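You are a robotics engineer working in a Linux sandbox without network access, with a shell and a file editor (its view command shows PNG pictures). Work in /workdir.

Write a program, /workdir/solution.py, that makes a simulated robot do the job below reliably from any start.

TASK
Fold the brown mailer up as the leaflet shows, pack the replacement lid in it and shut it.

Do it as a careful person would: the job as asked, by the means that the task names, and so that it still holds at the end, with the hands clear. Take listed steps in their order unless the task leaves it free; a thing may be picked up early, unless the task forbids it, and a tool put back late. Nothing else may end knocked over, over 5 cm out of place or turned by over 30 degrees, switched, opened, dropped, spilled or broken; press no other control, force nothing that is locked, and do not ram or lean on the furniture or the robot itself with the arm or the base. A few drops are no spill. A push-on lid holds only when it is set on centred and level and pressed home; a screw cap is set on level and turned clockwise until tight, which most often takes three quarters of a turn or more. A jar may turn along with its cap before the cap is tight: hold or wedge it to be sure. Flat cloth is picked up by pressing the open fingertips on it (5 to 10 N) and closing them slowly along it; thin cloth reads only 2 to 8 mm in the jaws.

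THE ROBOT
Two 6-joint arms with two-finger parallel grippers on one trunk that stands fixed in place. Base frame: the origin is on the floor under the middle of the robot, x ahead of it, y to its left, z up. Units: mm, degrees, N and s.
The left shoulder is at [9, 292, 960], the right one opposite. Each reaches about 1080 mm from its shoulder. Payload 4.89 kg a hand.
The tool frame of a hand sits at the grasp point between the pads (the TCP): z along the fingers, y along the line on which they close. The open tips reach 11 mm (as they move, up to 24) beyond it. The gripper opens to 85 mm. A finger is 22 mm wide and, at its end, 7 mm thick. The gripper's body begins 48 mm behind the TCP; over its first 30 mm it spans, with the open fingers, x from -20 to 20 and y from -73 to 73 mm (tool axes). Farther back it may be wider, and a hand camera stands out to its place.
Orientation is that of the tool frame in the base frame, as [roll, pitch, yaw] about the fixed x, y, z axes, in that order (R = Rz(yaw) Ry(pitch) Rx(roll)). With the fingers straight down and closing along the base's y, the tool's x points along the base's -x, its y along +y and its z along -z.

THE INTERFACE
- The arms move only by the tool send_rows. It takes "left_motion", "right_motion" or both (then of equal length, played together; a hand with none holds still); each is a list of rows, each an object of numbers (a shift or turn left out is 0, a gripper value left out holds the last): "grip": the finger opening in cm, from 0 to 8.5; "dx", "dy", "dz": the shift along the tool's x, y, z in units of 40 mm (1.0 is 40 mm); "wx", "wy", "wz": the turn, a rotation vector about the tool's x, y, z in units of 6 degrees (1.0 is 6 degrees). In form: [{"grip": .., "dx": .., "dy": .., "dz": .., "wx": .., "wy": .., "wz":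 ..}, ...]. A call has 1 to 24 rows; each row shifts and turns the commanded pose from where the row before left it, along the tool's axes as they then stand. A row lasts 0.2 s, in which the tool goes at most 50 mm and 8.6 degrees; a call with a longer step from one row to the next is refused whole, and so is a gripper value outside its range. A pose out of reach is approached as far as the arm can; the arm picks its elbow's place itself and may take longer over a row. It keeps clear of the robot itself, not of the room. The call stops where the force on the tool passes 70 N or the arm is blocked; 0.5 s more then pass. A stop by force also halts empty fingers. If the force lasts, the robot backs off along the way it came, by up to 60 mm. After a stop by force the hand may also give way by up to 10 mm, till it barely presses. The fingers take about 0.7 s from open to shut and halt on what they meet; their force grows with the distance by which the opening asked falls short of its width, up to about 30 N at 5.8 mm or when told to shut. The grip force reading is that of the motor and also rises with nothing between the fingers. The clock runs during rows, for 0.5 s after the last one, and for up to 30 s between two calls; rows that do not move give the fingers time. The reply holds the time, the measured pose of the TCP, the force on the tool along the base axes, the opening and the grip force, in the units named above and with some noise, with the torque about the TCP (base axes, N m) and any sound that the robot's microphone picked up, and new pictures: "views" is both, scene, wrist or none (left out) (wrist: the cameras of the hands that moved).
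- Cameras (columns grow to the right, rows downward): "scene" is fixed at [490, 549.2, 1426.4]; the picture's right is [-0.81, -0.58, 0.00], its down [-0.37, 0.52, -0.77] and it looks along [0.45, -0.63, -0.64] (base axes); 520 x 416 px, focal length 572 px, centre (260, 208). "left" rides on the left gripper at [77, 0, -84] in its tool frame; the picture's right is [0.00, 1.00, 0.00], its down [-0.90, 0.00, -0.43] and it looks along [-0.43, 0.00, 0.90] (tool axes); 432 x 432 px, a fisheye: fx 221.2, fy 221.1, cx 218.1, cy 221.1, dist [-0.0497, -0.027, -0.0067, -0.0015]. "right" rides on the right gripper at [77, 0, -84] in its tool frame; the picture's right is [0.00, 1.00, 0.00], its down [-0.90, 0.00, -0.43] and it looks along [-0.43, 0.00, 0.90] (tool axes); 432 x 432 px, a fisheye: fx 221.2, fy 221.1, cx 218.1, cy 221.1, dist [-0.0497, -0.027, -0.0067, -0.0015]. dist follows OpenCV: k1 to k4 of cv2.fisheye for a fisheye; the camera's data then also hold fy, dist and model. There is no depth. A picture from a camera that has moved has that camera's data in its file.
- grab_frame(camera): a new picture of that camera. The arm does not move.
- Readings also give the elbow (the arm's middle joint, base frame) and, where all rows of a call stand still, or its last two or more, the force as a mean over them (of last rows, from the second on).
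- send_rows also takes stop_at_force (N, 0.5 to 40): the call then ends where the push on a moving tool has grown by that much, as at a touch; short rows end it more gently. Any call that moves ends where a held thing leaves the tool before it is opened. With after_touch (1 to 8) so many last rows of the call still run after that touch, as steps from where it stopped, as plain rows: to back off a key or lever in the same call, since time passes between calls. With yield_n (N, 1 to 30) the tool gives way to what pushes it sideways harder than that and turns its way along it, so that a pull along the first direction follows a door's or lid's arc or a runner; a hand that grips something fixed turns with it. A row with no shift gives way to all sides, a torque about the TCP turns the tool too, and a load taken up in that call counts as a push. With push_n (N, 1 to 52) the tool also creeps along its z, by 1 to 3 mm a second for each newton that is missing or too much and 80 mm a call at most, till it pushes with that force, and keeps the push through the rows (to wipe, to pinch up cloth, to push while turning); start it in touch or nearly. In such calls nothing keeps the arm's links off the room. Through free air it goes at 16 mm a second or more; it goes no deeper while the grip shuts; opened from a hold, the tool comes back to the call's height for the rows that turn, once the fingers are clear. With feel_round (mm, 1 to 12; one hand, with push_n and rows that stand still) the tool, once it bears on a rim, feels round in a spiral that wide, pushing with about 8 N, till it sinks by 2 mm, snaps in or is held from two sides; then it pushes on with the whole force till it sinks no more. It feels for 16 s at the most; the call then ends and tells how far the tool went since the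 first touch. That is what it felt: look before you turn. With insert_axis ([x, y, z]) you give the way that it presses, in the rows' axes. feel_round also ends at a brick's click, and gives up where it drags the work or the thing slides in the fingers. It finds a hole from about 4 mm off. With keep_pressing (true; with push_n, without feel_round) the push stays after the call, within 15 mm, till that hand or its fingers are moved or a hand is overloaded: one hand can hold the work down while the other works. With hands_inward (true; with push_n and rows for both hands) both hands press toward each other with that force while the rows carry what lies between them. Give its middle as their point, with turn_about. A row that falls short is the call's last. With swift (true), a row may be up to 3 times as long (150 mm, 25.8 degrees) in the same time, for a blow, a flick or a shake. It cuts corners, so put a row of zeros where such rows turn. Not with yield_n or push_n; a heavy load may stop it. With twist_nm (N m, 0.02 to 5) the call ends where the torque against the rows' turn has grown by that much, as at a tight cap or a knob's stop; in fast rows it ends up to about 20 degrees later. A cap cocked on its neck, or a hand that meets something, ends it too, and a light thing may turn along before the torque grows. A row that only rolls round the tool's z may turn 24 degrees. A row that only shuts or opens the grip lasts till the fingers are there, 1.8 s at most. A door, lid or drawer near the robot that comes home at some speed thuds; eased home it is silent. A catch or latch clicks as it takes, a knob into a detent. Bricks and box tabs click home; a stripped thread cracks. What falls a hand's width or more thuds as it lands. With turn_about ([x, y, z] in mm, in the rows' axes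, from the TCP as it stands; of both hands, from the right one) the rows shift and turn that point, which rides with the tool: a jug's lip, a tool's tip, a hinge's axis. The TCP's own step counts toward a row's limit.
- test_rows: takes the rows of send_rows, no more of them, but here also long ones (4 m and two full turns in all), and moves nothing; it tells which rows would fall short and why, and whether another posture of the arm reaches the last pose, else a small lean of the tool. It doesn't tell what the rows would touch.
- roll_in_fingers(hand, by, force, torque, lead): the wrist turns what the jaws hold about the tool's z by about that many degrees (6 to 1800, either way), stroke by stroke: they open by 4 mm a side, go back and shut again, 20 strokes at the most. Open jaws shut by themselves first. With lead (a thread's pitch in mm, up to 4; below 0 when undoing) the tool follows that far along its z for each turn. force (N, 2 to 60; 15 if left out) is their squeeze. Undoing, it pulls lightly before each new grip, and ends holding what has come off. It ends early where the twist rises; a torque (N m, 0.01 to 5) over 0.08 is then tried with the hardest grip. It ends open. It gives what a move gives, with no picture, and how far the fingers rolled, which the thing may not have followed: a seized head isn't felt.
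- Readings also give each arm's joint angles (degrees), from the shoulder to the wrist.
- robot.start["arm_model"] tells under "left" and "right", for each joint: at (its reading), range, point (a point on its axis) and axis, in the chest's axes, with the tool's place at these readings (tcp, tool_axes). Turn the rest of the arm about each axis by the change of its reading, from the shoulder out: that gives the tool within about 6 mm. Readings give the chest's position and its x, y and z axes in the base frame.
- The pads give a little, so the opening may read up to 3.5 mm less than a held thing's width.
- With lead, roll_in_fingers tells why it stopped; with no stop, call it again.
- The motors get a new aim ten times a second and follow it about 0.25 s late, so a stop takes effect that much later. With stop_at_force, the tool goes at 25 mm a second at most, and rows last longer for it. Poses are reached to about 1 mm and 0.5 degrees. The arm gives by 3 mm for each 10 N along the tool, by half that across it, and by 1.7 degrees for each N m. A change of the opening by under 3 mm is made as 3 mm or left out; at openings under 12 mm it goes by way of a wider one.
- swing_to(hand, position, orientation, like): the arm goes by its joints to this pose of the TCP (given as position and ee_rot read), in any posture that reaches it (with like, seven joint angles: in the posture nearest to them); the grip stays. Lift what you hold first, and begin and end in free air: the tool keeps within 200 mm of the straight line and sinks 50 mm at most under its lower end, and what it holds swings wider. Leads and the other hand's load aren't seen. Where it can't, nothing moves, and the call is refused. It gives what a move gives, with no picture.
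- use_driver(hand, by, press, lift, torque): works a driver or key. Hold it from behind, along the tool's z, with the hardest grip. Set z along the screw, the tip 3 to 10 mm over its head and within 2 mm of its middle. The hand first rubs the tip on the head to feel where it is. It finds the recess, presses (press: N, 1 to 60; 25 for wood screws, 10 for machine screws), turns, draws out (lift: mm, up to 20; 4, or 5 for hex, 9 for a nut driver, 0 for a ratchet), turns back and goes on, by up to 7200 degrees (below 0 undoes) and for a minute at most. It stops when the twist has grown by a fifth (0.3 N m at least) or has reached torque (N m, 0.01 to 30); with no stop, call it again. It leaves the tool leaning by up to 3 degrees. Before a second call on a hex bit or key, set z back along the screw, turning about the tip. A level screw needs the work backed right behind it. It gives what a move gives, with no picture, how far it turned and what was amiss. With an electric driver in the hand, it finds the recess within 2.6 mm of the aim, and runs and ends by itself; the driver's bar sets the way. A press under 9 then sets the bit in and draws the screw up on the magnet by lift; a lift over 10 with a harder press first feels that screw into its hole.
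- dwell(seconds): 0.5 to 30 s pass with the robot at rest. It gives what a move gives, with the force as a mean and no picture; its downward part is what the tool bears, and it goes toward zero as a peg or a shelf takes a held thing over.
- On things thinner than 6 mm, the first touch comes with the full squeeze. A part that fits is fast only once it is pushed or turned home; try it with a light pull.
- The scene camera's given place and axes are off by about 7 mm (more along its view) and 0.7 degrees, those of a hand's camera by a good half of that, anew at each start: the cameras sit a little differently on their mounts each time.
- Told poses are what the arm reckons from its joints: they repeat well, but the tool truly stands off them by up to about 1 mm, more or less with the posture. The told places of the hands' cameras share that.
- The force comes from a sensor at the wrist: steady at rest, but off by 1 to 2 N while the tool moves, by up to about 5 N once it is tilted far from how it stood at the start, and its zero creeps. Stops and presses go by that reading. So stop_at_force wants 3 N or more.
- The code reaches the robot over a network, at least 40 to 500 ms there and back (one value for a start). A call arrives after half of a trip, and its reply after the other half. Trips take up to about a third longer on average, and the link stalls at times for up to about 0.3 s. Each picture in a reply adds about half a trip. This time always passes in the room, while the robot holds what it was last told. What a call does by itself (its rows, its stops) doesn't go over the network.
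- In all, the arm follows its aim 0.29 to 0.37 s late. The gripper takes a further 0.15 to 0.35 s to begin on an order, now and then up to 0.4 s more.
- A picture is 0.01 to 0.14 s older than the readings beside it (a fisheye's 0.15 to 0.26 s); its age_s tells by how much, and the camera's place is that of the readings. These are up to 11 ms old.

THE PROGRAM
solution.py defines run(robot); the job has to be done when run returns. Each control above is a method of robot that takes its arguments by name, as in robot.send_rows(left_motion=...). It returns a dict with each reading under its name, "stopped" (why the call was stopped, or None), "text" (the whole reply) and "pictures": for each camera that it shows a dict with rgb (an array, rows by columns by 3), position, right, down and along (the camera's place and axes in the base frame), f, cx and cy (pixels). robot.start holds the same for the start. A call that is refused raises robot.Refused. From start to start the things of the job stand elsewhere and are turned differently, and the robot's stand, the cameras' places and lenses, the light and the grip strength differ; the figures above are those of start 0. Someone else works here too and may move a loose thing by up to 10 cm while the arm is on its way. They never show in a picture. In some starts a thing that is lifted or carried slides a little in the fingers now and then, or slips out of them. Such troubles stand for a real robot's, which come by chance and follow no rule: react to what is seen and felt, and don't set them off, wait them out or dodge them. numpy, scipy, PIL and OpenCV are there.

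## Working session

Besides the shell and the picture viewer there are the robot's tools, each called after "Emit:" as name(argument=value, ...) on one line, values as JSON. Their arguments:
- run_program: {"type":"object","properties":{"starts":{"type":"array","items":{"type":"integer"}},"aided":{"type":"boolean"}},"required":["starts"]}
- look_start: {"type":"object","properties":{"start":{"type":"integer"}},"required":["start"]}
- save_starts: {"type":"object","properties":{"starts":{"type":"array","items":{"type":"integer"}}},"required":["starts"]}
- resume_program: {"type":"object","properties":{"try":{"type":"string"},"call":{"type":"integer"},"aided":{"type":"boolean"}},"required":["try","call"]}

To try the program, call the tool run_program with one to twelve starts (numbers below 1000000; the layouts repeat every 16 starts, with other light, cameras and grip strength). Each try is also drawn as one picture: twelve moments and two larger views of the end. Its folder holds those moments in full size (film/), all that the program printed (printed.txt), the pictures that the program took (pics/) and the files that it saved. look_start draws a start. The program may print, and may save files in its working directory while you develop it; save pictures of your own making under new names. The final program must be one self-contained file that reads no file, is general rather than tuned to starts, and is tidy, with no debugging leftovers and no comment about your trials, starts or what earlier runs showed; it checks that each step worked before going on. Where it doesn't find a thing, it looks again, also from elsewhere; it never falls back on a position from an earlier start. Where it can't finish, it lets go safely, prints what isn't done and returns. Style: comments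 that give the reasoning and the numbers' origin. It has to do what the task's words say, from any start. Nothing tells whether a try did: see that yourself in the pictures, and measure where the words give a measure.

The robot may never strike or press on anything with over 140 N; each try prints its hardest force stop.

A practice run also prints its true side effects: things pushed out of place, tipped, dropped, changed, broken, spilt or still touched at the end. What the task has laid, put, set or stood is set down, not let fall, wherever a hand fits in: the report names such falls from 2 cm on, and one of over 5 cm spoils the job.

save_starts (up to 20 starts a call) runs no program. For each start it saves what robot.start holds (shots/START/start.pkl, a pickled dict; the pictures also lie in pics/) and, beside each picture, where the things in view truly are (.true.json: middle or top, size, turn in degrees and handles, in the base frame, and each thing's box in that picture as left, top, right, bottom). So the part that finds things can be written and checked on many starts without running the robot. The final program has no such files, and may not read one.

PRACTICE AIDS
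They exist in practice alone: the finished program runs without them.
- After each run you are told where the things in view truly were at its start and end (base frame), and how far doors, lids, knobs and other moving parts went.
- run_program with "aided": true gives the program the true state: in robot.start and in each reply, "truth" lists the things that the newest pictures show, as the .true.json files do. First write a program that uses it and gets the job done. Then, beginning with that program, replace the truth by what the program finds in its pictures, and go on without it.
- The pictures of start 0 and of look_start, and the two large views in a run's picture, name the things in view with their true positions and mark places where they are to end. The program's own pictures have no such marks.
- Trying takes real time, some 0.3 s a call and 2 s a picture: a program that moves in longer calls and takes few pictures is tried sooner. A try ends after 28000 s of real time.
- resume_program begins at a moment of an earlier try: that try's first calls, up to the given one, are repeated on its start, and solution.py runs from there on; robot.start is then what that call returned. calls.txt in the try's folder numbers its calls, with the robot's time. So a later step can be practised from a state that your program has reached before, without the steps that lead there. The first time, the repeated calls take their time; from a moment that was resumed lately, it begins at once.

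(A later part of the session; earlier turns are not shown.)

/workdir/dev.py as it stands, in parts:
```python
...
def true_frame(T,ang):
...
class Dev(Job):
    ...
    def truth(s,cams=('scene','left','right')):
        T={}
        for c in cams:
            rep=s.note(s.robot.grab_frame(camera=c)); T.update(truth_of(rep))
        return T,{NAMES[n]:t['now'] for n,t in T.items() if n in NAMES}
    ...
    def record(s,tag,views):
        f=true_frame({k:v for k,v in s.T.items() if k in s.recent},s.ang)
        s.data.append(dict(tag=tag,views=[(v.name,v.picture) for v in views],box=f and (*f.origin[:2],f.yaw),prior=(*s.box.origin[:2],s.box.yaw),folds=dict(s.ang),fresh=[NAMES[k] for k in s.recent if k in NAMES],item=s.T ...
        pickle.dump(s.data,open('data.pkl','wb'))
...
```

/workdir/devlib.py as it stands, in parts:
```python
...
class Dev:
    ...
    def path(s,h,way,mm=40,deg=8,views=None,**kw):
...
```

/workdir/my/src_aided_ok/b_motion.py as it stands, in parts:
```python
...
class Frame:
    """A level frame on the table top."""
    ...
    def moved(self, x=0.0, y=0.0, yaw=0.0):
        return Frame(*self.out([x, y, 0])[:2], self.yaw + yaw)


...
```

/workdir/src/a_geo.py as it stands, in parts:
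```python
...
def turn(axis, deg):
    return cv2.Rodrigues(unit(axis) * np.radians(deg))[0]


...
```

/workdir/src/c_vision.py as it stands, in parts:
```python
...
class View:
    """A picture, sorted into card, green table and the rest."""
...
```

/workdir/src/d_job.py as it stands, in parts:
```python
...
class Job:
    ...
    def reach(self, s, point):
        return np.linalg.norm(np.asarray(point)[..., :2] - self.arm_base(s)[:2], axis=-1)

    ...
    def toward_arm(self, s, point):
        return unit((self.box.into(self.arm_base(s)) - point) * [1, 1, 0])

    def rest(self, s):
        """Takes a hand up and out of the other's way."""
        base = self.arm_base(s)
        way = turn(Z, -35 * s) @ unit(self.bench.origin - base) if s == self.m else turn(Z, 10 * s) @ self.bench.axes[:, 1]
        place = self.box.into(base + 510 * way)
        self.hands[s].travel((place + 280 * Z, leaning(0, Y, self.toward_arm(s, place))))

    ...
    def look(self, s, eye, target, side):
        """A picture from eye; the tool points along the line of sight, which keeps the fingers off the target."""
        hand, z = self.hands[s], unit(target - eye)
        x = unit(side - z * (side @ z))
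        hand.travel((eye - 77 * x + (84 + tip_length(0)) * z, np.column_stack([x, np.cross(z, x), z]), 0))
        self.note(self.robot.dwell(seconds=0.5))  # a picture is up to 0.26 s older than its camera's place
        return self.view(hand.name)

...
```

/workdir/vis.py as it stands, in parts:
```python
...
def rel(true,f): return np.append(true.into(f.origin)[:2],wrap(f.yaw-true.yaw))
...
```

Emit:
run_program(starts=[0,4,6,7], aided=true)

```text
start 0: the program ran to its end; ended at 286 s after 162 calls; force stops 0; side effects: none; picture: runs/061_start0/film.png
truly, at the start (base frame, mm): brown mailer middle [783.0, -115.0, 741.0], turned -50.0 degrees; replacement lid middle [722.0, -381.0, 756.0], turned 53.0 degrees; brown mailer inside top [786.0, -112.0, 743.0], turned -50.0 degrees; brown mailer left inner wall middle [664.0, 29.0, 741.0], turned to 0.0 degrees (shut 90.0, open 0.0); brown mailer left wall top middle [685.0, 4.0, 741.0], turned to 0.0 degrees (shut 90.0, open 0.0); brown mailer left outer wall middle [705.0, -21.0, 741.0], turned to -0.0 degrees (shut 90.0, open 0.0); brown mailer left front ear middle [645.0, -80.0, 741.0], turned to -0.0 degrees (shut 90.0, open 0.0); brown mailer left back ear middle [775.0, 27.0, 741.0], turned to 0.0 degrees (shut 90.0, open 0.0); brown mailer left lid wing middle [849.0, 73.0, 741.0], turned to 0.0 degrees (shut 90.0, open 0.0); brown mailer front wall middle [718.0, -169.0, 741.0], turned to 0.0 degrees (shut 90.0, open 0.0); brown mailer back wall middle [849.0, -60.0, 741.0], turned to -0.0 degrees (shut 90.0, open 0.0); brown mailer lid middle [914.0, -7.0, 741.0], turned to -0.0 degrees (shut 90.0, open 0.0); brown mailer right front ear middle [792.0, -257.0, 741.0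], turned to -0.0 degrees (shut 90.0, open 0.0); brown mailer right outer wall middle [861.0, -209.0, 741.0], turned to -0.0 degrees (shut 90.0, open 0.0); brown mailer tuck flap middle [976.0, 44.0, 741.0], turned to -0.0 degrees (shut 90.0, open 0.0)
truly, at the end (base frame, mm): brown mailer middle [625.0, 253.0, 742.0], turned -89.0 degrees; replacement lid middle [722.0, -381.0, 756.0], turned 53.0 degrees; brown mailer inside top [629.0, 253.0, 743.0], turned -89.0 degrees; brown mailer left inner wall middle [621.0, 439.0, 742.0], turned to 0.0 degrees (shut 90.0, open 0.0); brown mailer left wall top middle [621.0, 407.0, 742.0], turned to 0.0 degrees (shut 90.0, open 0.0); brown mailer left front ear middle [538.0, 366.0, 742.0], turned to 0.0 degrees (shut 90.0, open 0.0); brown mailer left outer wall middle [622.0, 375.0, 742.0], turned to 0.0 degrees (shut 90.0, open 0.0); brown mailer left back ear middle [706.0, 369.0, 742.0], turned to 0.0 degrees (shut 90.0, open 0.0); brown mailer front wall middle [539.0, 251.0, 742.0], turned to 0.0 degrees (shut 90.0, open 0.0)
truly, parts that move: brown mailer left inner wall turns from 90 (shut) to 0 (open) degrees: 0 at the start, 0 to 0 on the way, 0 at the end; brown mailer left wall top turns from 90 (shut) to 0 (open) degrees: 0 at the start, 0 to 0 on the way, 0 at the end; brown mailer left outer wall turns from 90 (shut) to 0 (open) degrees: -0 at the start, -0 to -0 on the way, 0 at the end; brown mailer left front ear turns from 90 (shut) to 0 (open) degrees: -0 at the start, -0 to -0 on the way, 0 at the end; brown mailer left back ear turns from 90 (shut) to 0 (open) degrees: 0 at the start, 0 to 0 on the way, 0 at the end; brown mailer left lid wing turns from 90 (shut) to 0 (open) degrees: 0 at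 the start, 0 to 0 on the way, -0 at the end; brown mailer front wall turns from 90 (shut) to 0 (open) degrees: 0 at the start, 0 to 0 on the way, 0 at the end; brown mailer back wall turns from 90 (shut) to 0 (open) degrees: -0 at the start, -0 to -0 on the way, -0 at the end

start 4: the program ran to its end; ended at 234 s after 140 calls; force stops 0; side effects: none; picture: runs/061_start4/film.png
truly, at the start (base frame, mm): brown mailer middle [565.0, 548.0, 741.0], turned -54.0 degrees; brown mailer inside top [568.0, 551.0, 743.0], turned -54.0 degrees; brown mailer left front ear middle [430.0, 592.0, 741.0], turned to -0.0 degrees (shut 90.0, open 0.0); brown mailer left outer wall middle [494.0, 648.0, 741.0], turned to -0.0 degrees (shut 90.0, open 0.0); brown mailer left wall top middle [475.0, 674.0, 741.0], turned to 0.0 degrees (shut 90.0, open 0.0); brown mailer front wall middle [496.0, 499.0, 741.0], turned to 0.0 degrees (shut 90.0, open 0.0); brown mailer left inner wall middle [456.0, 700.0, 741.0], turned to 0.0 degrees (shut 90.0, open 0.0); brown mailer left back ear middle [567.0, 691.0, 741.0], turned to 0.0 degrees (shut 90.0, open 0.0); brown mailer back wall middle [635.0, 598.0, 741.0], turned to -0.0 degrees (shut 90.0, open 0.0); brown mailer right front ear middle [564.0, 406.0, 741.0], turned to -0.0 degrees (shut 90.0, open 0.0); brown mailer right outer wall middle [636.0, 449.0, 741.0], turned to -0.0 degrees (shut 90.0, open 0.0); brown mailer left lid wing middle [643.0, 731.0, 741.0], turned to 0.0 degrees (shut 90.0, open 0.0); brown mailer right wall top middle [655.0, 422.0, 741.0], turned to 0.0 degrees (shut 90.0, open 0.0); brown mailer right back ear middle [700.0, 504.0, 741.0], turned to 0.0 degrees (shut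 90.0, open 0.0); brown mailer lid middle [703.0, 647.0, 741.0], turned to -0.0 degrees (shut 90.0, open 0.0); brown mailer right inner wall middle [674.0, 396.0, 741.0], turned to 0.0 degrees (shut 90.0, open 0.0)
truly, at the end (base frame, mm): brown mailer middle [572.0, 314.0, 742.0], turned -45.0 degrees; replacement lid middle [940.0, 292.0, 756.0], turned -167.0 degrees; brown mailer inside top [575.0, 317.0, 743.0], turned -45.0 degrees; brown mailer left lid wing middle [620.0, 508.0, 742.0], turned to 0.0 degrees (shut 90.0, open 0.0); brown mailer left back ear middle [551.0, 455.0, 742.0], turned to -0.0 degrees (shut 90.0, open 0.0); brown mailer left inner wall middle [440.0, 446.0, 742.0], turned to -0.0 degrees (shut 90.0, open 0.0); brown mailer left wall top middle [463.0, 424.0, 742.0], turned to -0.0 degrees (shut 90.0, open 0.0); brown mailer left outer wall middle [486.0, 401.0, 742.0], turned to 0.0 degrees (shut 90.0, open 0.0); brown mailer lid middle [692.0, 434.0, 742.0], turned to -0.0 degrees (shut 90.0, open 0.0); brown mailer tuck flap middle [749.0, 491.0, 742.0], turned to 0.0 degrees (shut 90.0, open 0.0); brown mailer back wall middle [633.0, 375.0, 742.0], turned to 0.0 degrees (shut 90.0, open 0.0); leaflet middle [797.0, 844.0, 873.0], turned -40.0 degrees; brown mailer right front ear middle [594.0, 173.0, 741.0], turned to 0.0 degrees (shut 90.0, open 0.0); brown mailer front wall middle [512.0, 254.0, 741.0], turned to -0.0 degrees (shut 90.0, open 0.0); brown mailer left front ear middle [431.0, 336.0, 741.0], turned to 0.0 degrees (shut 90.0, open 0.0)
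truly, parts that move: brown mailer left front ear turns from 90 (shut) to 0 (open) degrees: -0 at the start, -0 to -0 on the way, 0 at the end; brown mailer left outer wall turns from 90 (shut) to 0 (open) degrees: -0 at the start, -0 to -0 on the way, 0 at the end; brown mailer left wall top turns from 90 (shut) to 0 (open) degrees: 0 at the start, 0 to 0 on the way, -0 at the end; brown mailer front wall turns from 90 (shut) to 0 (open) degrees: 0 at the start, 0 to 0 on the way, -0 at the end; brown mailer left inner wall turns from 90 (shut) to 0 (open) degrees: 0 at the start, 0 to 0 on the way, -0 at the end; brown mailer left back ear turns from 90 (shut) to 0 (open) degrees: 0 at the start, 0 to 0 on the way, -0 at the end; brown mailer back wall turns from 90 (shut) to 0 (open) degrees: -0 at the start, -0 to -0 on the way, 0 at the end; brown mailer right front ear turns from 90 (shut) to 0 (open) degrees: -0 at the start, -0 to -0 on the way, 0 at the end

start 6: the program ran to its end; ended at 350 s after 182 calls; force stops 0; side effects: none; picture: runs/061_start6/film.png
truly, at the start (base frame, mm): brown mailer middle [805.0, -13.0, 741.0], turned 178.0 degrees; replacement lid middle [827.0, -348.0, 756.0], turned 179.0 degrees; brown mailer inside top [804.0, -17.0, 743.0], turned 178.0 degrees; brown mailer right front ear middle [693.0, 75.0, 741.0], turned to -0.0 degrees (shut 90.0, open 0.0); brown mailer right inner wall middle [618.0, -6.0, 741.0], turned to 0.0 degrees (shut 90.0, open 0.0); brown mailer right wall top middle [650.0, -7.0, 741.0], turned to -0.0 degrees (shut 90.0, open 0.0); brown mailer front wall middle [808.0, 72.0, 741.0], turned to -0.0 degrees (shut 90.0, open 0.0); brown mailer right outer wall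 middle [682.0, -9.0, 741.0], turned to 0.0 degrees (shut 90.0, open 0.0); brown mailer tuck flap middle [795.0, -263.0, 741.0], turned to -0.0 degrees (shut 90.0, open 0.0); brown mailer right lid wing middle [695.0, -180.0, 741.0], turned to 0.0 degrees (shut 90.0, open 0.0); brown mailer lid middle [798.0, -183.0, 741.0], turned to -0.0 degrees (shut 90.0, open 0.0); brown mailer right back ear middle [687.0, -93.0, 741.0], turned to 0.0 degrees (shut 90.0, open 0.0); brown mailer left front ear middle [923.0, 66.0, 741.0], turned to -0.0 degrees (shut 90.0, open 0.0); brown mailer back wall middle [801.0, -99.0, 741.0], turned to -0.0 degrees (shut 90.0, open 0.0); brown mailer left lid wing middle [901.0, -188.0, 741.0], turned to 0.0 degrees (shut 90.0, open 0.0); brown mailer left outer wall middle [927.0, -18.0, 741.0], turned to 0.0 degrees (shut 90.0, open 0.0)
truly, at the end (base frame, mm): brown mailer middle [627.0, 245.0, 742.0], turned -91.0 degrees; replacement lid middle [827.0, -348.0, 756.0], turned 179.0 degrees; brown mailer inside top [631.0, 245.0, 743.0], turned -91.0 degrees; brown mailer left inner wall middle [630.0, 431.0, 742.0], turned to 0.0 degrees (shut 90.0, open 0.0); brown mailer left wall top middle [629.0, 400.0, 742.0], turned to -0.0 degrees (shut 90.0, open 0.0); brown mailer left front ear middle [544.0, 361.0, 742.0], turned to 0.0 degrees (shut 90.0, open 0.0); brown mailer left outer wall middle [629.0, 367.0, 742.0], turned to 0.0 degrees (shut 90.0, open 0.0); brown mailer left back ear middle [713.0, 358.0, 742.0], turned to 0.0 degrees (shut 90.0, open 0.0); brown mailer front wall middle [542.0, 246.0, 741.0], turned to 0.0 degrees (shut 90.0, open 0.0)
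truly, parts that move: brown mailer right front ear turns from 90 (shut) to 0 (open) degrees: -0 at the start, -0 to -0 on the way, 0 at the end; brown mailer right inner wall turns from 90 (shut) to 0 (open) degrees: 0 at the start, 0 to 0 on the way, -0 at the end; brown mailer right wall top turns from 90 (shut) to 0 (open) degrees: -0 at the start, -0 to -0 on the way, -0 at the end; brown mailer front wall turns from 90 (shut) to 0 (open) degrees: -0 at the start, -0 to -0 on the way, 0 at the end; brown mailer right outer wall turns from 90 (shut) to 0 (open) degrees: 0 at the start, 0 to 0 on the way, 0 at the end; brown mailer tuck flap turns from 90 (shut) to 0 (open) degrees: -0 at the start, -0 to -0 on the way, 0 at the end; brown mailer right lid wing turns from 90 (shut) to 0 (open) degrees: 0 at the start, 0 to 0 on the way, -0 at the end; brown mailer lid turns from 90 (shut) to 0 (open) degrees: -0 at the start, -0 to -0 on the way, -0 at the end

start 7: the program ran to its end; ended at 312 s after 174 calls; force stops 0; side effects: none; picture: runs/061_start7/film.png
truly, at the start (base frame, mm): brown mailer middle [534.0, 653.0, 741.0], turned -2.0 degrees; replacement lid middle [800.0, 258.0, 756.0], turned 1.0 degrees; brown mailer inside top [534.0, 657.0, 743.0], turned -2.0 degrees; brown mailer left front ear middle [416.0, 573.0, 741.0], turned to -0.0 degrees (shut 90.0, open 0.0); brown mailer front wall middle [531.0, 568.0, 741.0], turned to 0.0 degrees (shut 90.0, open 0.0); brown mailer left outer wall middle [412.0, 657.0, 741.0], turned to -0.0 degrees (shut 90.0, open 0.0); brown mailer left wall top middle [379.0, 659.0, 741.0], turned to 0.0 degrees (shut 90.0, open 0.0); brown mailer right front ear middle [645.0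, 564.0, 741.0], turned to -0.0 degrees (shut 90.0, open 0.0); brown mailer left inner wall middle [347.0, 660.0, 741.0], turned to 0.0 degrees (shut 90.0, open 0.0); brown mailer left back ear middle [422.0, 741.0, 741.0], turned to 0.0 degrees (shut 90.0, open 0.0); brown mailer right outer wall middle [656.0, 648.0, 741.0], turned to -0.0 degrees (shut 90.0, open 0.0); brown mailer back wall middle [537.0, 738.0, 741.0], turned to -0.0 degrees (shut 90.0, open 0.0); brown mailer right wall top middle [689.0, 647.0, 741.0], turned to 0.0 degrees (shut 90.0, open 0.0); brown mailer right inner wall middle [720.0, 645.0, 741.0], turned to 0.0 degrees (shut 90.0, open 0.0); brown mailer right back ear middle [652.0, 732.0, 741.0], turned to 0.0 degrees (shut 90.0, open 0.0); brown mailer left lid wing middle [437.0, 827.0, 741.0], turned to 0.0 degrees (shut 90.0, open 0.0)
truly, at the end (base frame, mm): brown mailer middle [587.0, 363.0, 742.0], turned -45.0 degrees; replacement lid middle [937.0, 345.0, 756.0], turned 0.0 degrees; brown mailer inside top [590.0, 366.0, 743.0], turned -45.0 degrees; brown mailer left lid wing middle [635.0, 556.0, 742.0], turned to 0.0 degrees (shut 90.0, open 0.0); brown mailer left back ear middle [565.0, 504.0, 742.0], turned to -0.0 degrees (shut 90.0, open 0.0); brown mailer left inner wall middle [455.0, 495.0, 742.0], turned to 0.0 degrees (shut 90.0, open 0.0); brown mailer left wall top middle [478.0, 472.0, 742.0], turned to 0.0 degrees (shut 90.0, open 0.0); brown mailer left outer wall middle [500.0, 449.0, 742.0], turned to 0.0 degrees (shut 90.0, open 0.0); brown mailer lid middle [707.0, 483.0, 742.0], turned to 0.0 degrees (shut 90.0, open 0.0); brown mailer back wall middle [648.0, 423.0, 742.0], turned to -0.0 degrees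 (shut 90.0, open 0.0); brown mailer left front ear middle [446.0, 385.0, 741.0], turned to 0.0 degrees (shut 90.0, open 0.0); brown mailer tuck flap middle [764.0, 539.0, 742.0], turned to -0.0 degrees (shut 90.0, open 0.0); brown mailer right front ear middle [609.0, 222.0, 741.0], turned to 0.0 degrees (shut 90.0, open 0.0)
truly, parts that move: brown mailer left front ear turns from 90 (shut) to 0 (open) degrees: -0 at the start, -0 to -0 on the way, 0 at the end; brown mailer front wall turns from 90 (shut) to 0 (open) degrees: 0 at the start, 0 to 0 on the way, 0 at the end; brown mailer left outer wall turns from 90 (shut) to 0 (open) degrees: -0 at the start, -0 to -0 on the way, 0 at the end; brown mailer left wall top turns from 90 (shut) to 0 (open) degrees: 0 at the start, 0 to 0 on the way, 0 at the end; brown mailer right front ear turns from 90 (shut) to 0 (open) degrees: -0 at the start, -0 to -0 on the way, 0 at the end; brown mailer left inner wall turns from 90 (shut) to 0 (open) degrees: 0 at the start, 0 to 0 on the way, 0 at the end; brown mailer left back ear turns from 90 (shut) to 0 (open) degrees: 0 at the start, 0 to 0 on the way, -0 at the end; brown mailer right outer wall turns from 90 (shut) to 0 (open) degrees: -0 at the start, -0 to -0 on the way, -0 at the end
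```

```bash
cd /workdir && ./logs 4 160 | grep -v 'flat 1'; cat > t1.py <<'E'
from vis import *
for st in (0,4,6,7):
    d=pickle.load(open(f'runs/061_start{st}/data.pkl','rb'))[0]; true=Frame(*d['box']); V=d['views']
    print(st,'first calib: slant',rel(true,Fit([View(*v,d['mounts']['left']) for v in V[:2]],true).box))
    for nm,idx in (('330',[2,3,4]),('200',[5,6,7]),('125',[8,9,10]),('2,9,10',[2,9,10]),('all',range(11))):
        f=Fit([View(*V[i]) for i in idx],true,calibrate=True)
        print('  ',nm,rel(true,f.box),'%.2f'%f.match,np.round(f.mount,2).tolist())
    print('   each',*[rel(true,Fit([View(*v,f.mount)],true).box) for v in V])
E
python t1.py
```

```text
/workdir/runs/061_start0/
#16 survey 1.48 0.86 [ 1.3 -2.  -0.3 -0.   0.   0. ]
#25 item 1.84
   find_item off [2.  4.2 7. ] at [625.  96.]
bench [624.6 253.1 740. ] -89.68229797228307 -1
#25 push from [365.3 157.5  39.6]
#39 push from [285.4 109.7  22.2]
#55 push from [187.4  48.   23.1]
#68 push from [50.1 21.5  3.2]
#81 push from [ 2.5 11.3  4.2]
#90 push from [-2.8 -1.2  2. ]
#104 push from [-1.6 -1.   1.1]
#107 placed: off [2.8 0.3] -0.3 |  | l F[-1  0  0] w0.0 r F[0 0 0] w0.0
bench [625.3 253.8 740. ] -89.61799577208056 -1
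/workdir/runs/061_start4/
#13 survey 1.39 0.85 [-0.3 -0.3  0.9 -0.1 -0.2 -0.1]
#22 item 1.38
   find_item off [ -7.9  13.2 108. ] at [211.2 164.2]
bench [578.1 308.5 740. ] -45.00141719730461 -1
#26 item close 1.71
#30 item close 1.71
   measure_item True off [-2.1  1.8  8. ]
#36 item gripped 58.9
#38 item carried True
#49 item 1.23
   find_item off [ -1.5   3.2 -53. ] at [268.3 236.5]
#49 push from [-175.9  160.9   -9.5]
#62 push from [-114.6   17.3   -1.1]
#73 push from [-21.    3.3  -2.6]
#83 push from [-7.1  2.  -0.3]
#86 placed: off [-1.9 -1. ] 0.0 |  | l F[-1  0  0] w0.0 r F[0 0 0] w85.3
bench [577.8 306.9 740. ] -44.800699603845594 -1
/workdir/runs/061_start6/
#19 survey 1.37 0.85 [ 0.  -0.  -4.2 -0.4 -0.1 -0. ]
#25 item 1.67
   find_item off [-2.1 -2.4  1. ] at [594.1 198.7]
bench [624.6 248.9 740. ] -90.10945583948633 -1
#25 push from [262.1 178.1 -92.2]
#44 push from [176.  116.7 -76.7]
#63 push from [112.6  91.3 -67.1]
#80 push from [ 51.3  70.4 -57.4]
#92 push from [ 39.4   4.8 -26.1]
#103 push from [ 31.8 -10.5 -24.8]
#114 push from [12.1  0.8 -5.5]
#125 push from [ 4.5  0.9 -0.9]
#128 placed: off [-0.1  2. ] 0.1 |  | l F[ 0 -1  0] w0.0 r F[1 0 0] w0.0
bench [623.7 249.2 740. ] -90.08171935769565 -1
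/workdir/runs/061_start7/
#17 survey 1.41 0.82 [-1.6  1.8  8.  -0.   0.   0. ]
#24 item 1.51
   find_item off [ -2.1 -15.8 -21. ] at [238.7  69.9]
bench [586.7 361.1 740. ] -44.86424133121689 -1
#30 item close 1.90
#33 item close 1.85
   measure_item True off [ 0.2  2.2 -1. ]
#39 item gripped 58.3
#41 item carried True
#52 item 1.46
   find_item off [  1.2 -18.8 -20. ] at [278.7 228.2]
#52 push from [-244.7  170.1   42.6]
#62 push from [-147.8   84.7   43.3]
#75 push from [-95.2  30.5  32.3]
#86 push from [-78.7 -24.3  20.3]
#99 push from [-5.1 -3.5  1.7]
#110 push from [ 1.5 -3.3 -0.1]
#113 placed: off [ 1.7 -0.5] -0.0 |  | l F[-1  0  0] w0.0 r F[ 0 -1  0] w85.2
bench [587.4 367.9 740. ] -44.91733675877317 -1
0 first calib: slant [-3.1 -0.6  0.3]
   330 [-3.5 -0.7  0.3] 0.91 [1.63, -2.18, -0.1, -0.01, -0.01, -0.01]
   200 [-3.  -0.4  0.3] 0.61 [1.59, -1.81, -0.22, 0.03, -0.09, -0.05]
   125 [-3.1  0.   0.3] 0.30 [1.36, -1.41, -0.36, 0.08, -0.06, -0.04]
   2,9,10 [-3.1 -0.1  0.3] 0.49 [1.3, -1.2, -0.3, 0.04, -0.04, -0.03]
   all [-3.2 -0.4  0. ] 0.67 [1.68, -1.99, -0.3, -0.02, -0.15, 0.18]
   each [-3.6 -0.2  0.1] [-2.3 -0.9  0. ] [-3.2 -0.5  0. ] [-3.2 -0.9  0. ] [-3.8 -0.2 -0. ] [-3.1 -0.2  0.1] [-3.7 -0.2 -0.1] [-2.6 -0.6  0.2] [-3.3  0.   0. ] [-4.   0.3 -0.1] [-2.5 -0.2  0.1]
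4 first calib: slant [ 2.3  1.2 -0. ]
   330 [ 2.1  1.1 -0. ] 0.92 [-0.27, -0.7, 1.28, -0.12, -0.19, -0.09]
   200 [ 1.8  1.5 -0. ] 0.61 [-0.5, -0.75, 1.37, -0.11, -0.19, -0.09]
   125 [ 1.9  1.6 -0.1] 0.30 [-1.08, -0.47, 1.05, -0.01, -0.13, -0.06]
   2,9,10 [ 2.2  1.4 -0. ] 0.50 [-0.78, -0.05, 1.0, -0.05, -0.16, -0.07]
   all [2.1 1.4 0.1] 0.67 [-0.67, -0.93, 1.2, -0.16, -0.1, -0.2]
   each [2.  1.1 0.2] [3.  1.5 0.1] [2.4 1.  0.1] [2.1 1.1 0.1] [2.  1.3 0.1] [2.  1.4 0.1] [ 1.1  1.8 -0.1] [1.7 1.3 0.2] [1.8 1.8 0.1] [ 1.2  2.1 -0.1] [2.2 1.4 0.2]
6 first calib: slant [ 0.3 -2.3 -0.1]
   330 [ 0.  -2.  -0.1] 0.90 [0.19, 0.13, -3.86, -0.37, -0.06, -0.03]
   200 [-0.1 -1.9 -0.1] 0.62 [-0.02, -0.1, -4.19, -0.36, -0.07, -0.03]
   125 [-0.2 -1.5 -0.1] 0.29 [-0.33, 0.23, -4.63, -0.34, -0.06, -0.03]
   2,9,10 [ 0.  -1.7 -0.1] 0.48 [-0.4, 0.61, -4.56, -0.37, -0.02, -0.01]
   all [-0.  -1.8 -0.1] 0.66 [-0.18, -0.38, -4.44, -0.47, -0.01, -0.06]
   each [-0.1 -2.  -0. ] [ 1.  -1.6 -0.1] [ 0.1 -2.2 -0.1] [ 0.1 -2.1 -0.1] [ 0.  -1.8 -0. ] [ 0.2 -1.7  0. ] [-1.1 -1.6 -0.3] [-0.3 -2.   0. ] [-0.4 -1.5 -0. ] [-1.2 -0.9 -0.3] [ 0.1 -1.8 -0. ]
7 first calib: slant [-1.1  0.4  0.1]
   330 [-1.6  0.6  0. ] 0.89 [-1.52, 1.63, 8.37, -0.04, 0.01, 0.01]
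   200 [-1.6  0.7  0.1] 0.57 [-1.85, 1.84, 8.39, 0.01, 0.02, 0.02]
   125 [-1.6  1.   0.1] 0.27 [-1.78, 1.89, 8.32, 0.03, 0.01, 0.01]
   2,9,10 [-1.5  0.9  0.1] 0.47 [-1.93, 2.12, 8.28, -0.01, 0.05, 0.03]
   all [-1.5  0.7 -0. ] 0.64 [-2.09, 1.74, 8.37, -0.04, 0.04, 0.13]
   each [-1.8  0.8 -0. ] [-0.5  0.4 -0.1] [-1.2  0.5 -0. ] [-1.7  0.7 -0.1] [-1.8  0.6 -0.1] [-1.5  0.8  0. ] [-2.4  1.  -0.3] [-1.6  0.6  0.1] [-1.5  1.2 -0. ] [-2.5  1.6 -0.2] [-1.4  0.8  0. ]
```

```bash
cd /workdir && cat > solution.py <<'E'
import sys; sys.path.insert(0,'/workdir')
from dev import *
def run(robot):
    j=Dev(robot); j.quiet=('flat 1',)
    T,ang=j.truth(); j.box=true_frame(T,ang); j.bench=j.box.moved()
    V=[]; s=1; tw=j.toward_arm(s,0*Z); far=j.reach(s,j.box.origin)
    for h,a in ((330,0),(300,-70),(260,70)):
        eye=vec(0,20,h)+tw*min(far-740,200)
        V.append(j.look(s,eye,vec(0,20,0),turn(Z,a)@tw))
    j.record('calib',V); j.rest(s)
E
```

```text
(no output)
```

Emit:
resume_program(try="061_start0", call=162, aided=true)

```text
start 0: the program ran to its end; ended at 315 s after 22 calls; force stops 0; side effects: none; picture: runs/062_start0/film.png
truly, at the start (base frame, mm): brown mailer middle [783.0, -115.0, 741.0], turned -50.0 degrees; replacement lid middle [722.0, -381.0, 756.0], turned 53.0 degrees; brown mailer inside top [786.0, -112.0, 743.0], turned -50.0 degrees; brown mailer left inner wall middle [664.0, 29.0, 741.0], turned to 0.0 degrees (shut 90.0, open 0.0); brown mailer left wall top middle [685.0, 4.0, 741.0], turned to 0.0 degrees (shut 90.0, open 0.0); brown mailer left outer wall middle [705.0, -21.0, 741.0], turned to -0.0 degrees (shut 90.0, open 0.0); brown mailer left front ear middle [645.0, -80.0, 741.0], turned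 to -0.0 degrees (shut 90.0, open 0.0); brown mailer left back ear middle [775.0, 27.0, 741.0], turned to 0.0 degrees (shut 90.0, open 0.0); brown mailer left lid wing middle [849.0, 73.0, 741.0], turned to 0.0 degrees (shut 90.0, open 0.0); brown mailer front wall middle [718.0, -169.0, 741.0], turned to 0.0 degrees (shut 90.0, open 0.0); brown mailer back wall middle [849.0, -60.0, 741.0], turned to -0.0 degrees (shut 90.0, open 0.0); brown mailer lid middle [914.0, -7.0, 741.0], turned to -0.0 degrees (shut 90.0, open 0.0); brown mailer right front ear middle [792.0, -257.0, 741.0], turned to -0.0 degrees (shut 90.0, open 0.0); brown mailer right outer wall middle [861.0, -209.0, 741.0], turned to -0.0 degrees (shut 90.0, open 0.0); brown mailer tuck flap middle [976.0, 44.0, 741.0], turned to -0.0 degrees (shut 90.0, open 0.0)
truly, at the end (base frame, mm): brown mailer middle [625.0, 253.0, 742.0], turned -89.0 degrees; replacement lid middle [722.0, -381.0, 756.0], turned 53.0 degrees; brown mailer inside top [629.0, 253.0, 743.0], turned -89.0 degrees; brown mailer left inner wall middle [621.0, 439.0, 742.0], turned to 0.0 degrees (shut 90.0, open 0.0); brown mailer left wall top middle [621.0, 407.0, 742.0], turned to 0.0 degrees (shut 90.0, open 0.0); brown mailer left front ear middle [538.0, 366.0, 742.0], turned to 0.0 degrees (shut 90.0, open 0.0); brown mailer left outer wall middle [622.0, 375.0, 742.0], turned to 0.0 degrees (shut 90.0, open 0.0); brown mailer left back ear middle [706.0, 369.0, 742.0], turned to 0.0 degrees (shut 90.0, open 0.0); brown mailer front wall middle [539.0, 251.0, 742.0], turned to 0.0 degrees (shut 90.0, open 0.0)
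truly, parts that move: brown mailer left inner wall turns from 90 (shut) to 0 (open) degrees: 0 at the start, 0 to 0 on the way, 0 at the end; brown mailer left wall top turns from 90 (shut) to 0 (open) degrees: 0 at the start, 0 to 0 on the way, 0 at the end; brown mailer left outer wall turns from 90 (shut) to 0 (open) degrees: -0 at the start, -0 to -0 on the way, 0 at the end; brown mailer left front ear turns from 90 (shut) to 0 (open) degrees: -0 at the start, -0 to -0 on the way, 0 at the end; brown mailer left back ear turns from 90 (shut) to 0 (open) degrees: 0 at the start, 0 to 0 on the way, 0 at the end; brown mailer left lid wing turns from 90 (shut) to 0 (open) degrees: 0 at the start, 0 to 0 on the way, -0 at the end; brown mailer front wall turns from 90 (shut) to 0 (open) degrees: 0 at the start, 0 to 0 on the way, 0 at the end; brown mailer back wall turns from 90 (shut) to 0 (open) degrees: -0 at the start, -0 to -0 on the way, -0 at the end
```

Emit:
resume_program(try="061_start4", call=140, aided=true)

```text
start 4: the program ran to its end; ended at 261 s after 21 calls; force stops 0; side effects: none; picture: runs/063_start4/film.png
truly, at the start (base frame, mm): brown mailer middle [565.0, 548.0, 741.0], turned -54.0 degrees; brown mailer inside top [568.0, 551.0, 743.0], turned -54.0 degrees; brown mailer left front ear middle [430.0, 592.0, 741.0], turned to -0.0 degrees (shut 90.0, open 0.0); brown mailer left outer wall middle [494.0, 648.0, 741.0], turned to -0.0 degrees (shut 90.0, open 0.0); brown mailer left wall top middle [475.0, 674.0, 741.0], turned to 0.0 degrees (shut 90.0, open 0.0); brown mailer front wall middle [496.0, 499.0, 741.0], turned to 0.0 degrees (shut 90.0, open 0.0); brown mailer left inner wall middle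 [456.0, 700.0, 741.0], turned to 0.0 degrees (shut 90.0, open 0.0); brown mailer left back ear middle [567.0, 691.0, 741.0], turned to 0.0 degrees (shut 90.0, open 0.0); brown mailer back wall middle [635.0, 598.0, 741.0], turned to -0.0 degrees (shut 90.0, open 0.0); brown mailer right front ear middle [564.0, 406.0, 741.0], turned to -0.0 degrees (shut 90.0, open 0.0); brown mailer right outer wall middle [636.0, 449.0, 741.0], turned to -0.0 degrees (shut 90.0, open 0.0); brown mailer left lid wing middle [643.0, 731.0, 741.0], turned to 0.0 degrees (shut 90.0, open 0.0); brown mailer right wall top middle [655.0, 422.0, 741.0], turned to 0.0 degrees (shut 90.0, open 0.0); brown mailer right back ear middle [700.0, 504.0, 741.0], turned to 0.0 degrees (shut 90.0, open 0.0); brown mailer lid middle [703.0, 647.0, 741.0], turned to -0.0 degrees (shut 90.0, open 0.0); brown mailer right inner wall middle [674.0, 396.0, 741.0], turned to 0.0 degrees (shut 90.0, open 0.0)
truly, at the end (base frame, mm): brown mailer middle [572.0, 314.0, 742.0], turned -45.0 degrees; replacement lid middle [940.0, 292.0, 756.0], turned -167.0 degrees; brown mailer inside top [575.0, 317.0, 743.0], turned -45.0 degrees; brown mailer left lid wing middle [620.0, 508.0, 742.0], turned to 0.0 degrees (shut 90.0, open 0.0); brown mailer left back ear middle [551.0, 455.0, 742.0], turned to -0.0 degrees (shut 90.0, open 0.0); brown mailer left inner wall middle [440.0, 446.0, 742.0], turned to -0.0 degrees (shut 90.0, open 0.0); brown mailer left wall top middle [463.0, 424.0, 742.0], turned to -0.0 degrees (shut 90.0, open 0.0); brown mailer left outer wall middle [486.0, 401.0, 742.0], turned to 0.0 degrees (shut 90.0, open 0.0); brown mailer lid middle [692.0, 434.0, 742.0], turned to -0.0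 degrees (shut 90.0, open 0.0); brown mailer tuck flap middle [749.0, 491.0, 742.0], turned to 0.0 degrees (shut 90.0, open 0.0); brown mailer back wall middle [633.0, 375.0, 742.0], turned to 0.0 degrees (shut 90.0, open 0.0); leaflet middle [797.0, 844.0, 873.0], turned -40.0 degrees; brown mailer left front ear middle [431.0, 336.0, 741.0], turned to 0.0 degrees (shut 90.0, open 0.0); brown mailer right front ear middle [594.0, 173.0, 741.0], turned to 0.0 degrees (shut 90.0, open 0.0); brown mailer front wall middle [512.0, 254.0, 741.0], turned to -0.0 degrees (shut 90.0, open 0.0)
truly, parts that move: brown mailer left front ear turns from 90 (shut) to 0 (open) degrees: -0 at the start, -0 to -0 on the way, 0 at the end; brown mailer left outer wall turns from 90 (shut) to 0 (open) degrees: -0 at the start, -0 to -0 on the way, 0 at the end; brown mailer left wall top turns from 90 (shut) to 0 (open) degrees: 0 at the start, 0 to 0 on the way, -0 at the end; brown mailer front wall turns from 90 (shut) to 0 (open) degrees: 0 at the start, 0 to 0 on the way, -0 at the end; brown mailer left inner wall turns from 90 (shut) to 0 (open) degrees: 0 at the start, 0 to 0 on the way, -0 at the end; brown mailer left back ear turns from 90 (shut) to 0 (open) degrees: 0 at the start, 0 to 0 on the way, -0 at the end; brown mailer back wall turns from 90 (shut) to 0 (open) degrees: -0 at the start, -0 to -0 on the way, 0 at the end; brown mailer right front ear turns from 90 (shut) to 0 (open) degrees: -0 at the start, -0 to -0 on the way, 0 at the end
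```

```bash
cd /workdir && cat > t1.py <<'E'
from vis import *
for r in sorted(glob.glob('runs/06[23]_*')):
    d=pickle.load(open(f'{r}/data.pkl','rb'))[0]; true=Frame(*d['box']); V=d['views']
    f=Fit([View(*v) for v in V],true,calibrate=True)
    print(r,rel(true,f.box),'%.2f'%f.match,np.round(f.mount,2).tolist(),*[rel(true,Fit([View(*v)],true).box) for v in V])
E
python t1.py
```

```text
runs/062_start0 [-1.1 -1.1 -0. ] 0.85 [-4.44, 1.05, 1.09, -0.23, -0.05, 0.12] [-1.1 -6.5  0.2] [-6.1 -1.8  0.2] [ 4.  -3.6  0.1]
runs/063_start4 [0.1 3.  0.3] 0.90 [-2.28, -0.59, -0.2, -0.17, -0.15, 0.22] [-1.8  1.8  0.6] [-1.4  5.3  0.5] [0.8 0.2 0.5]
```

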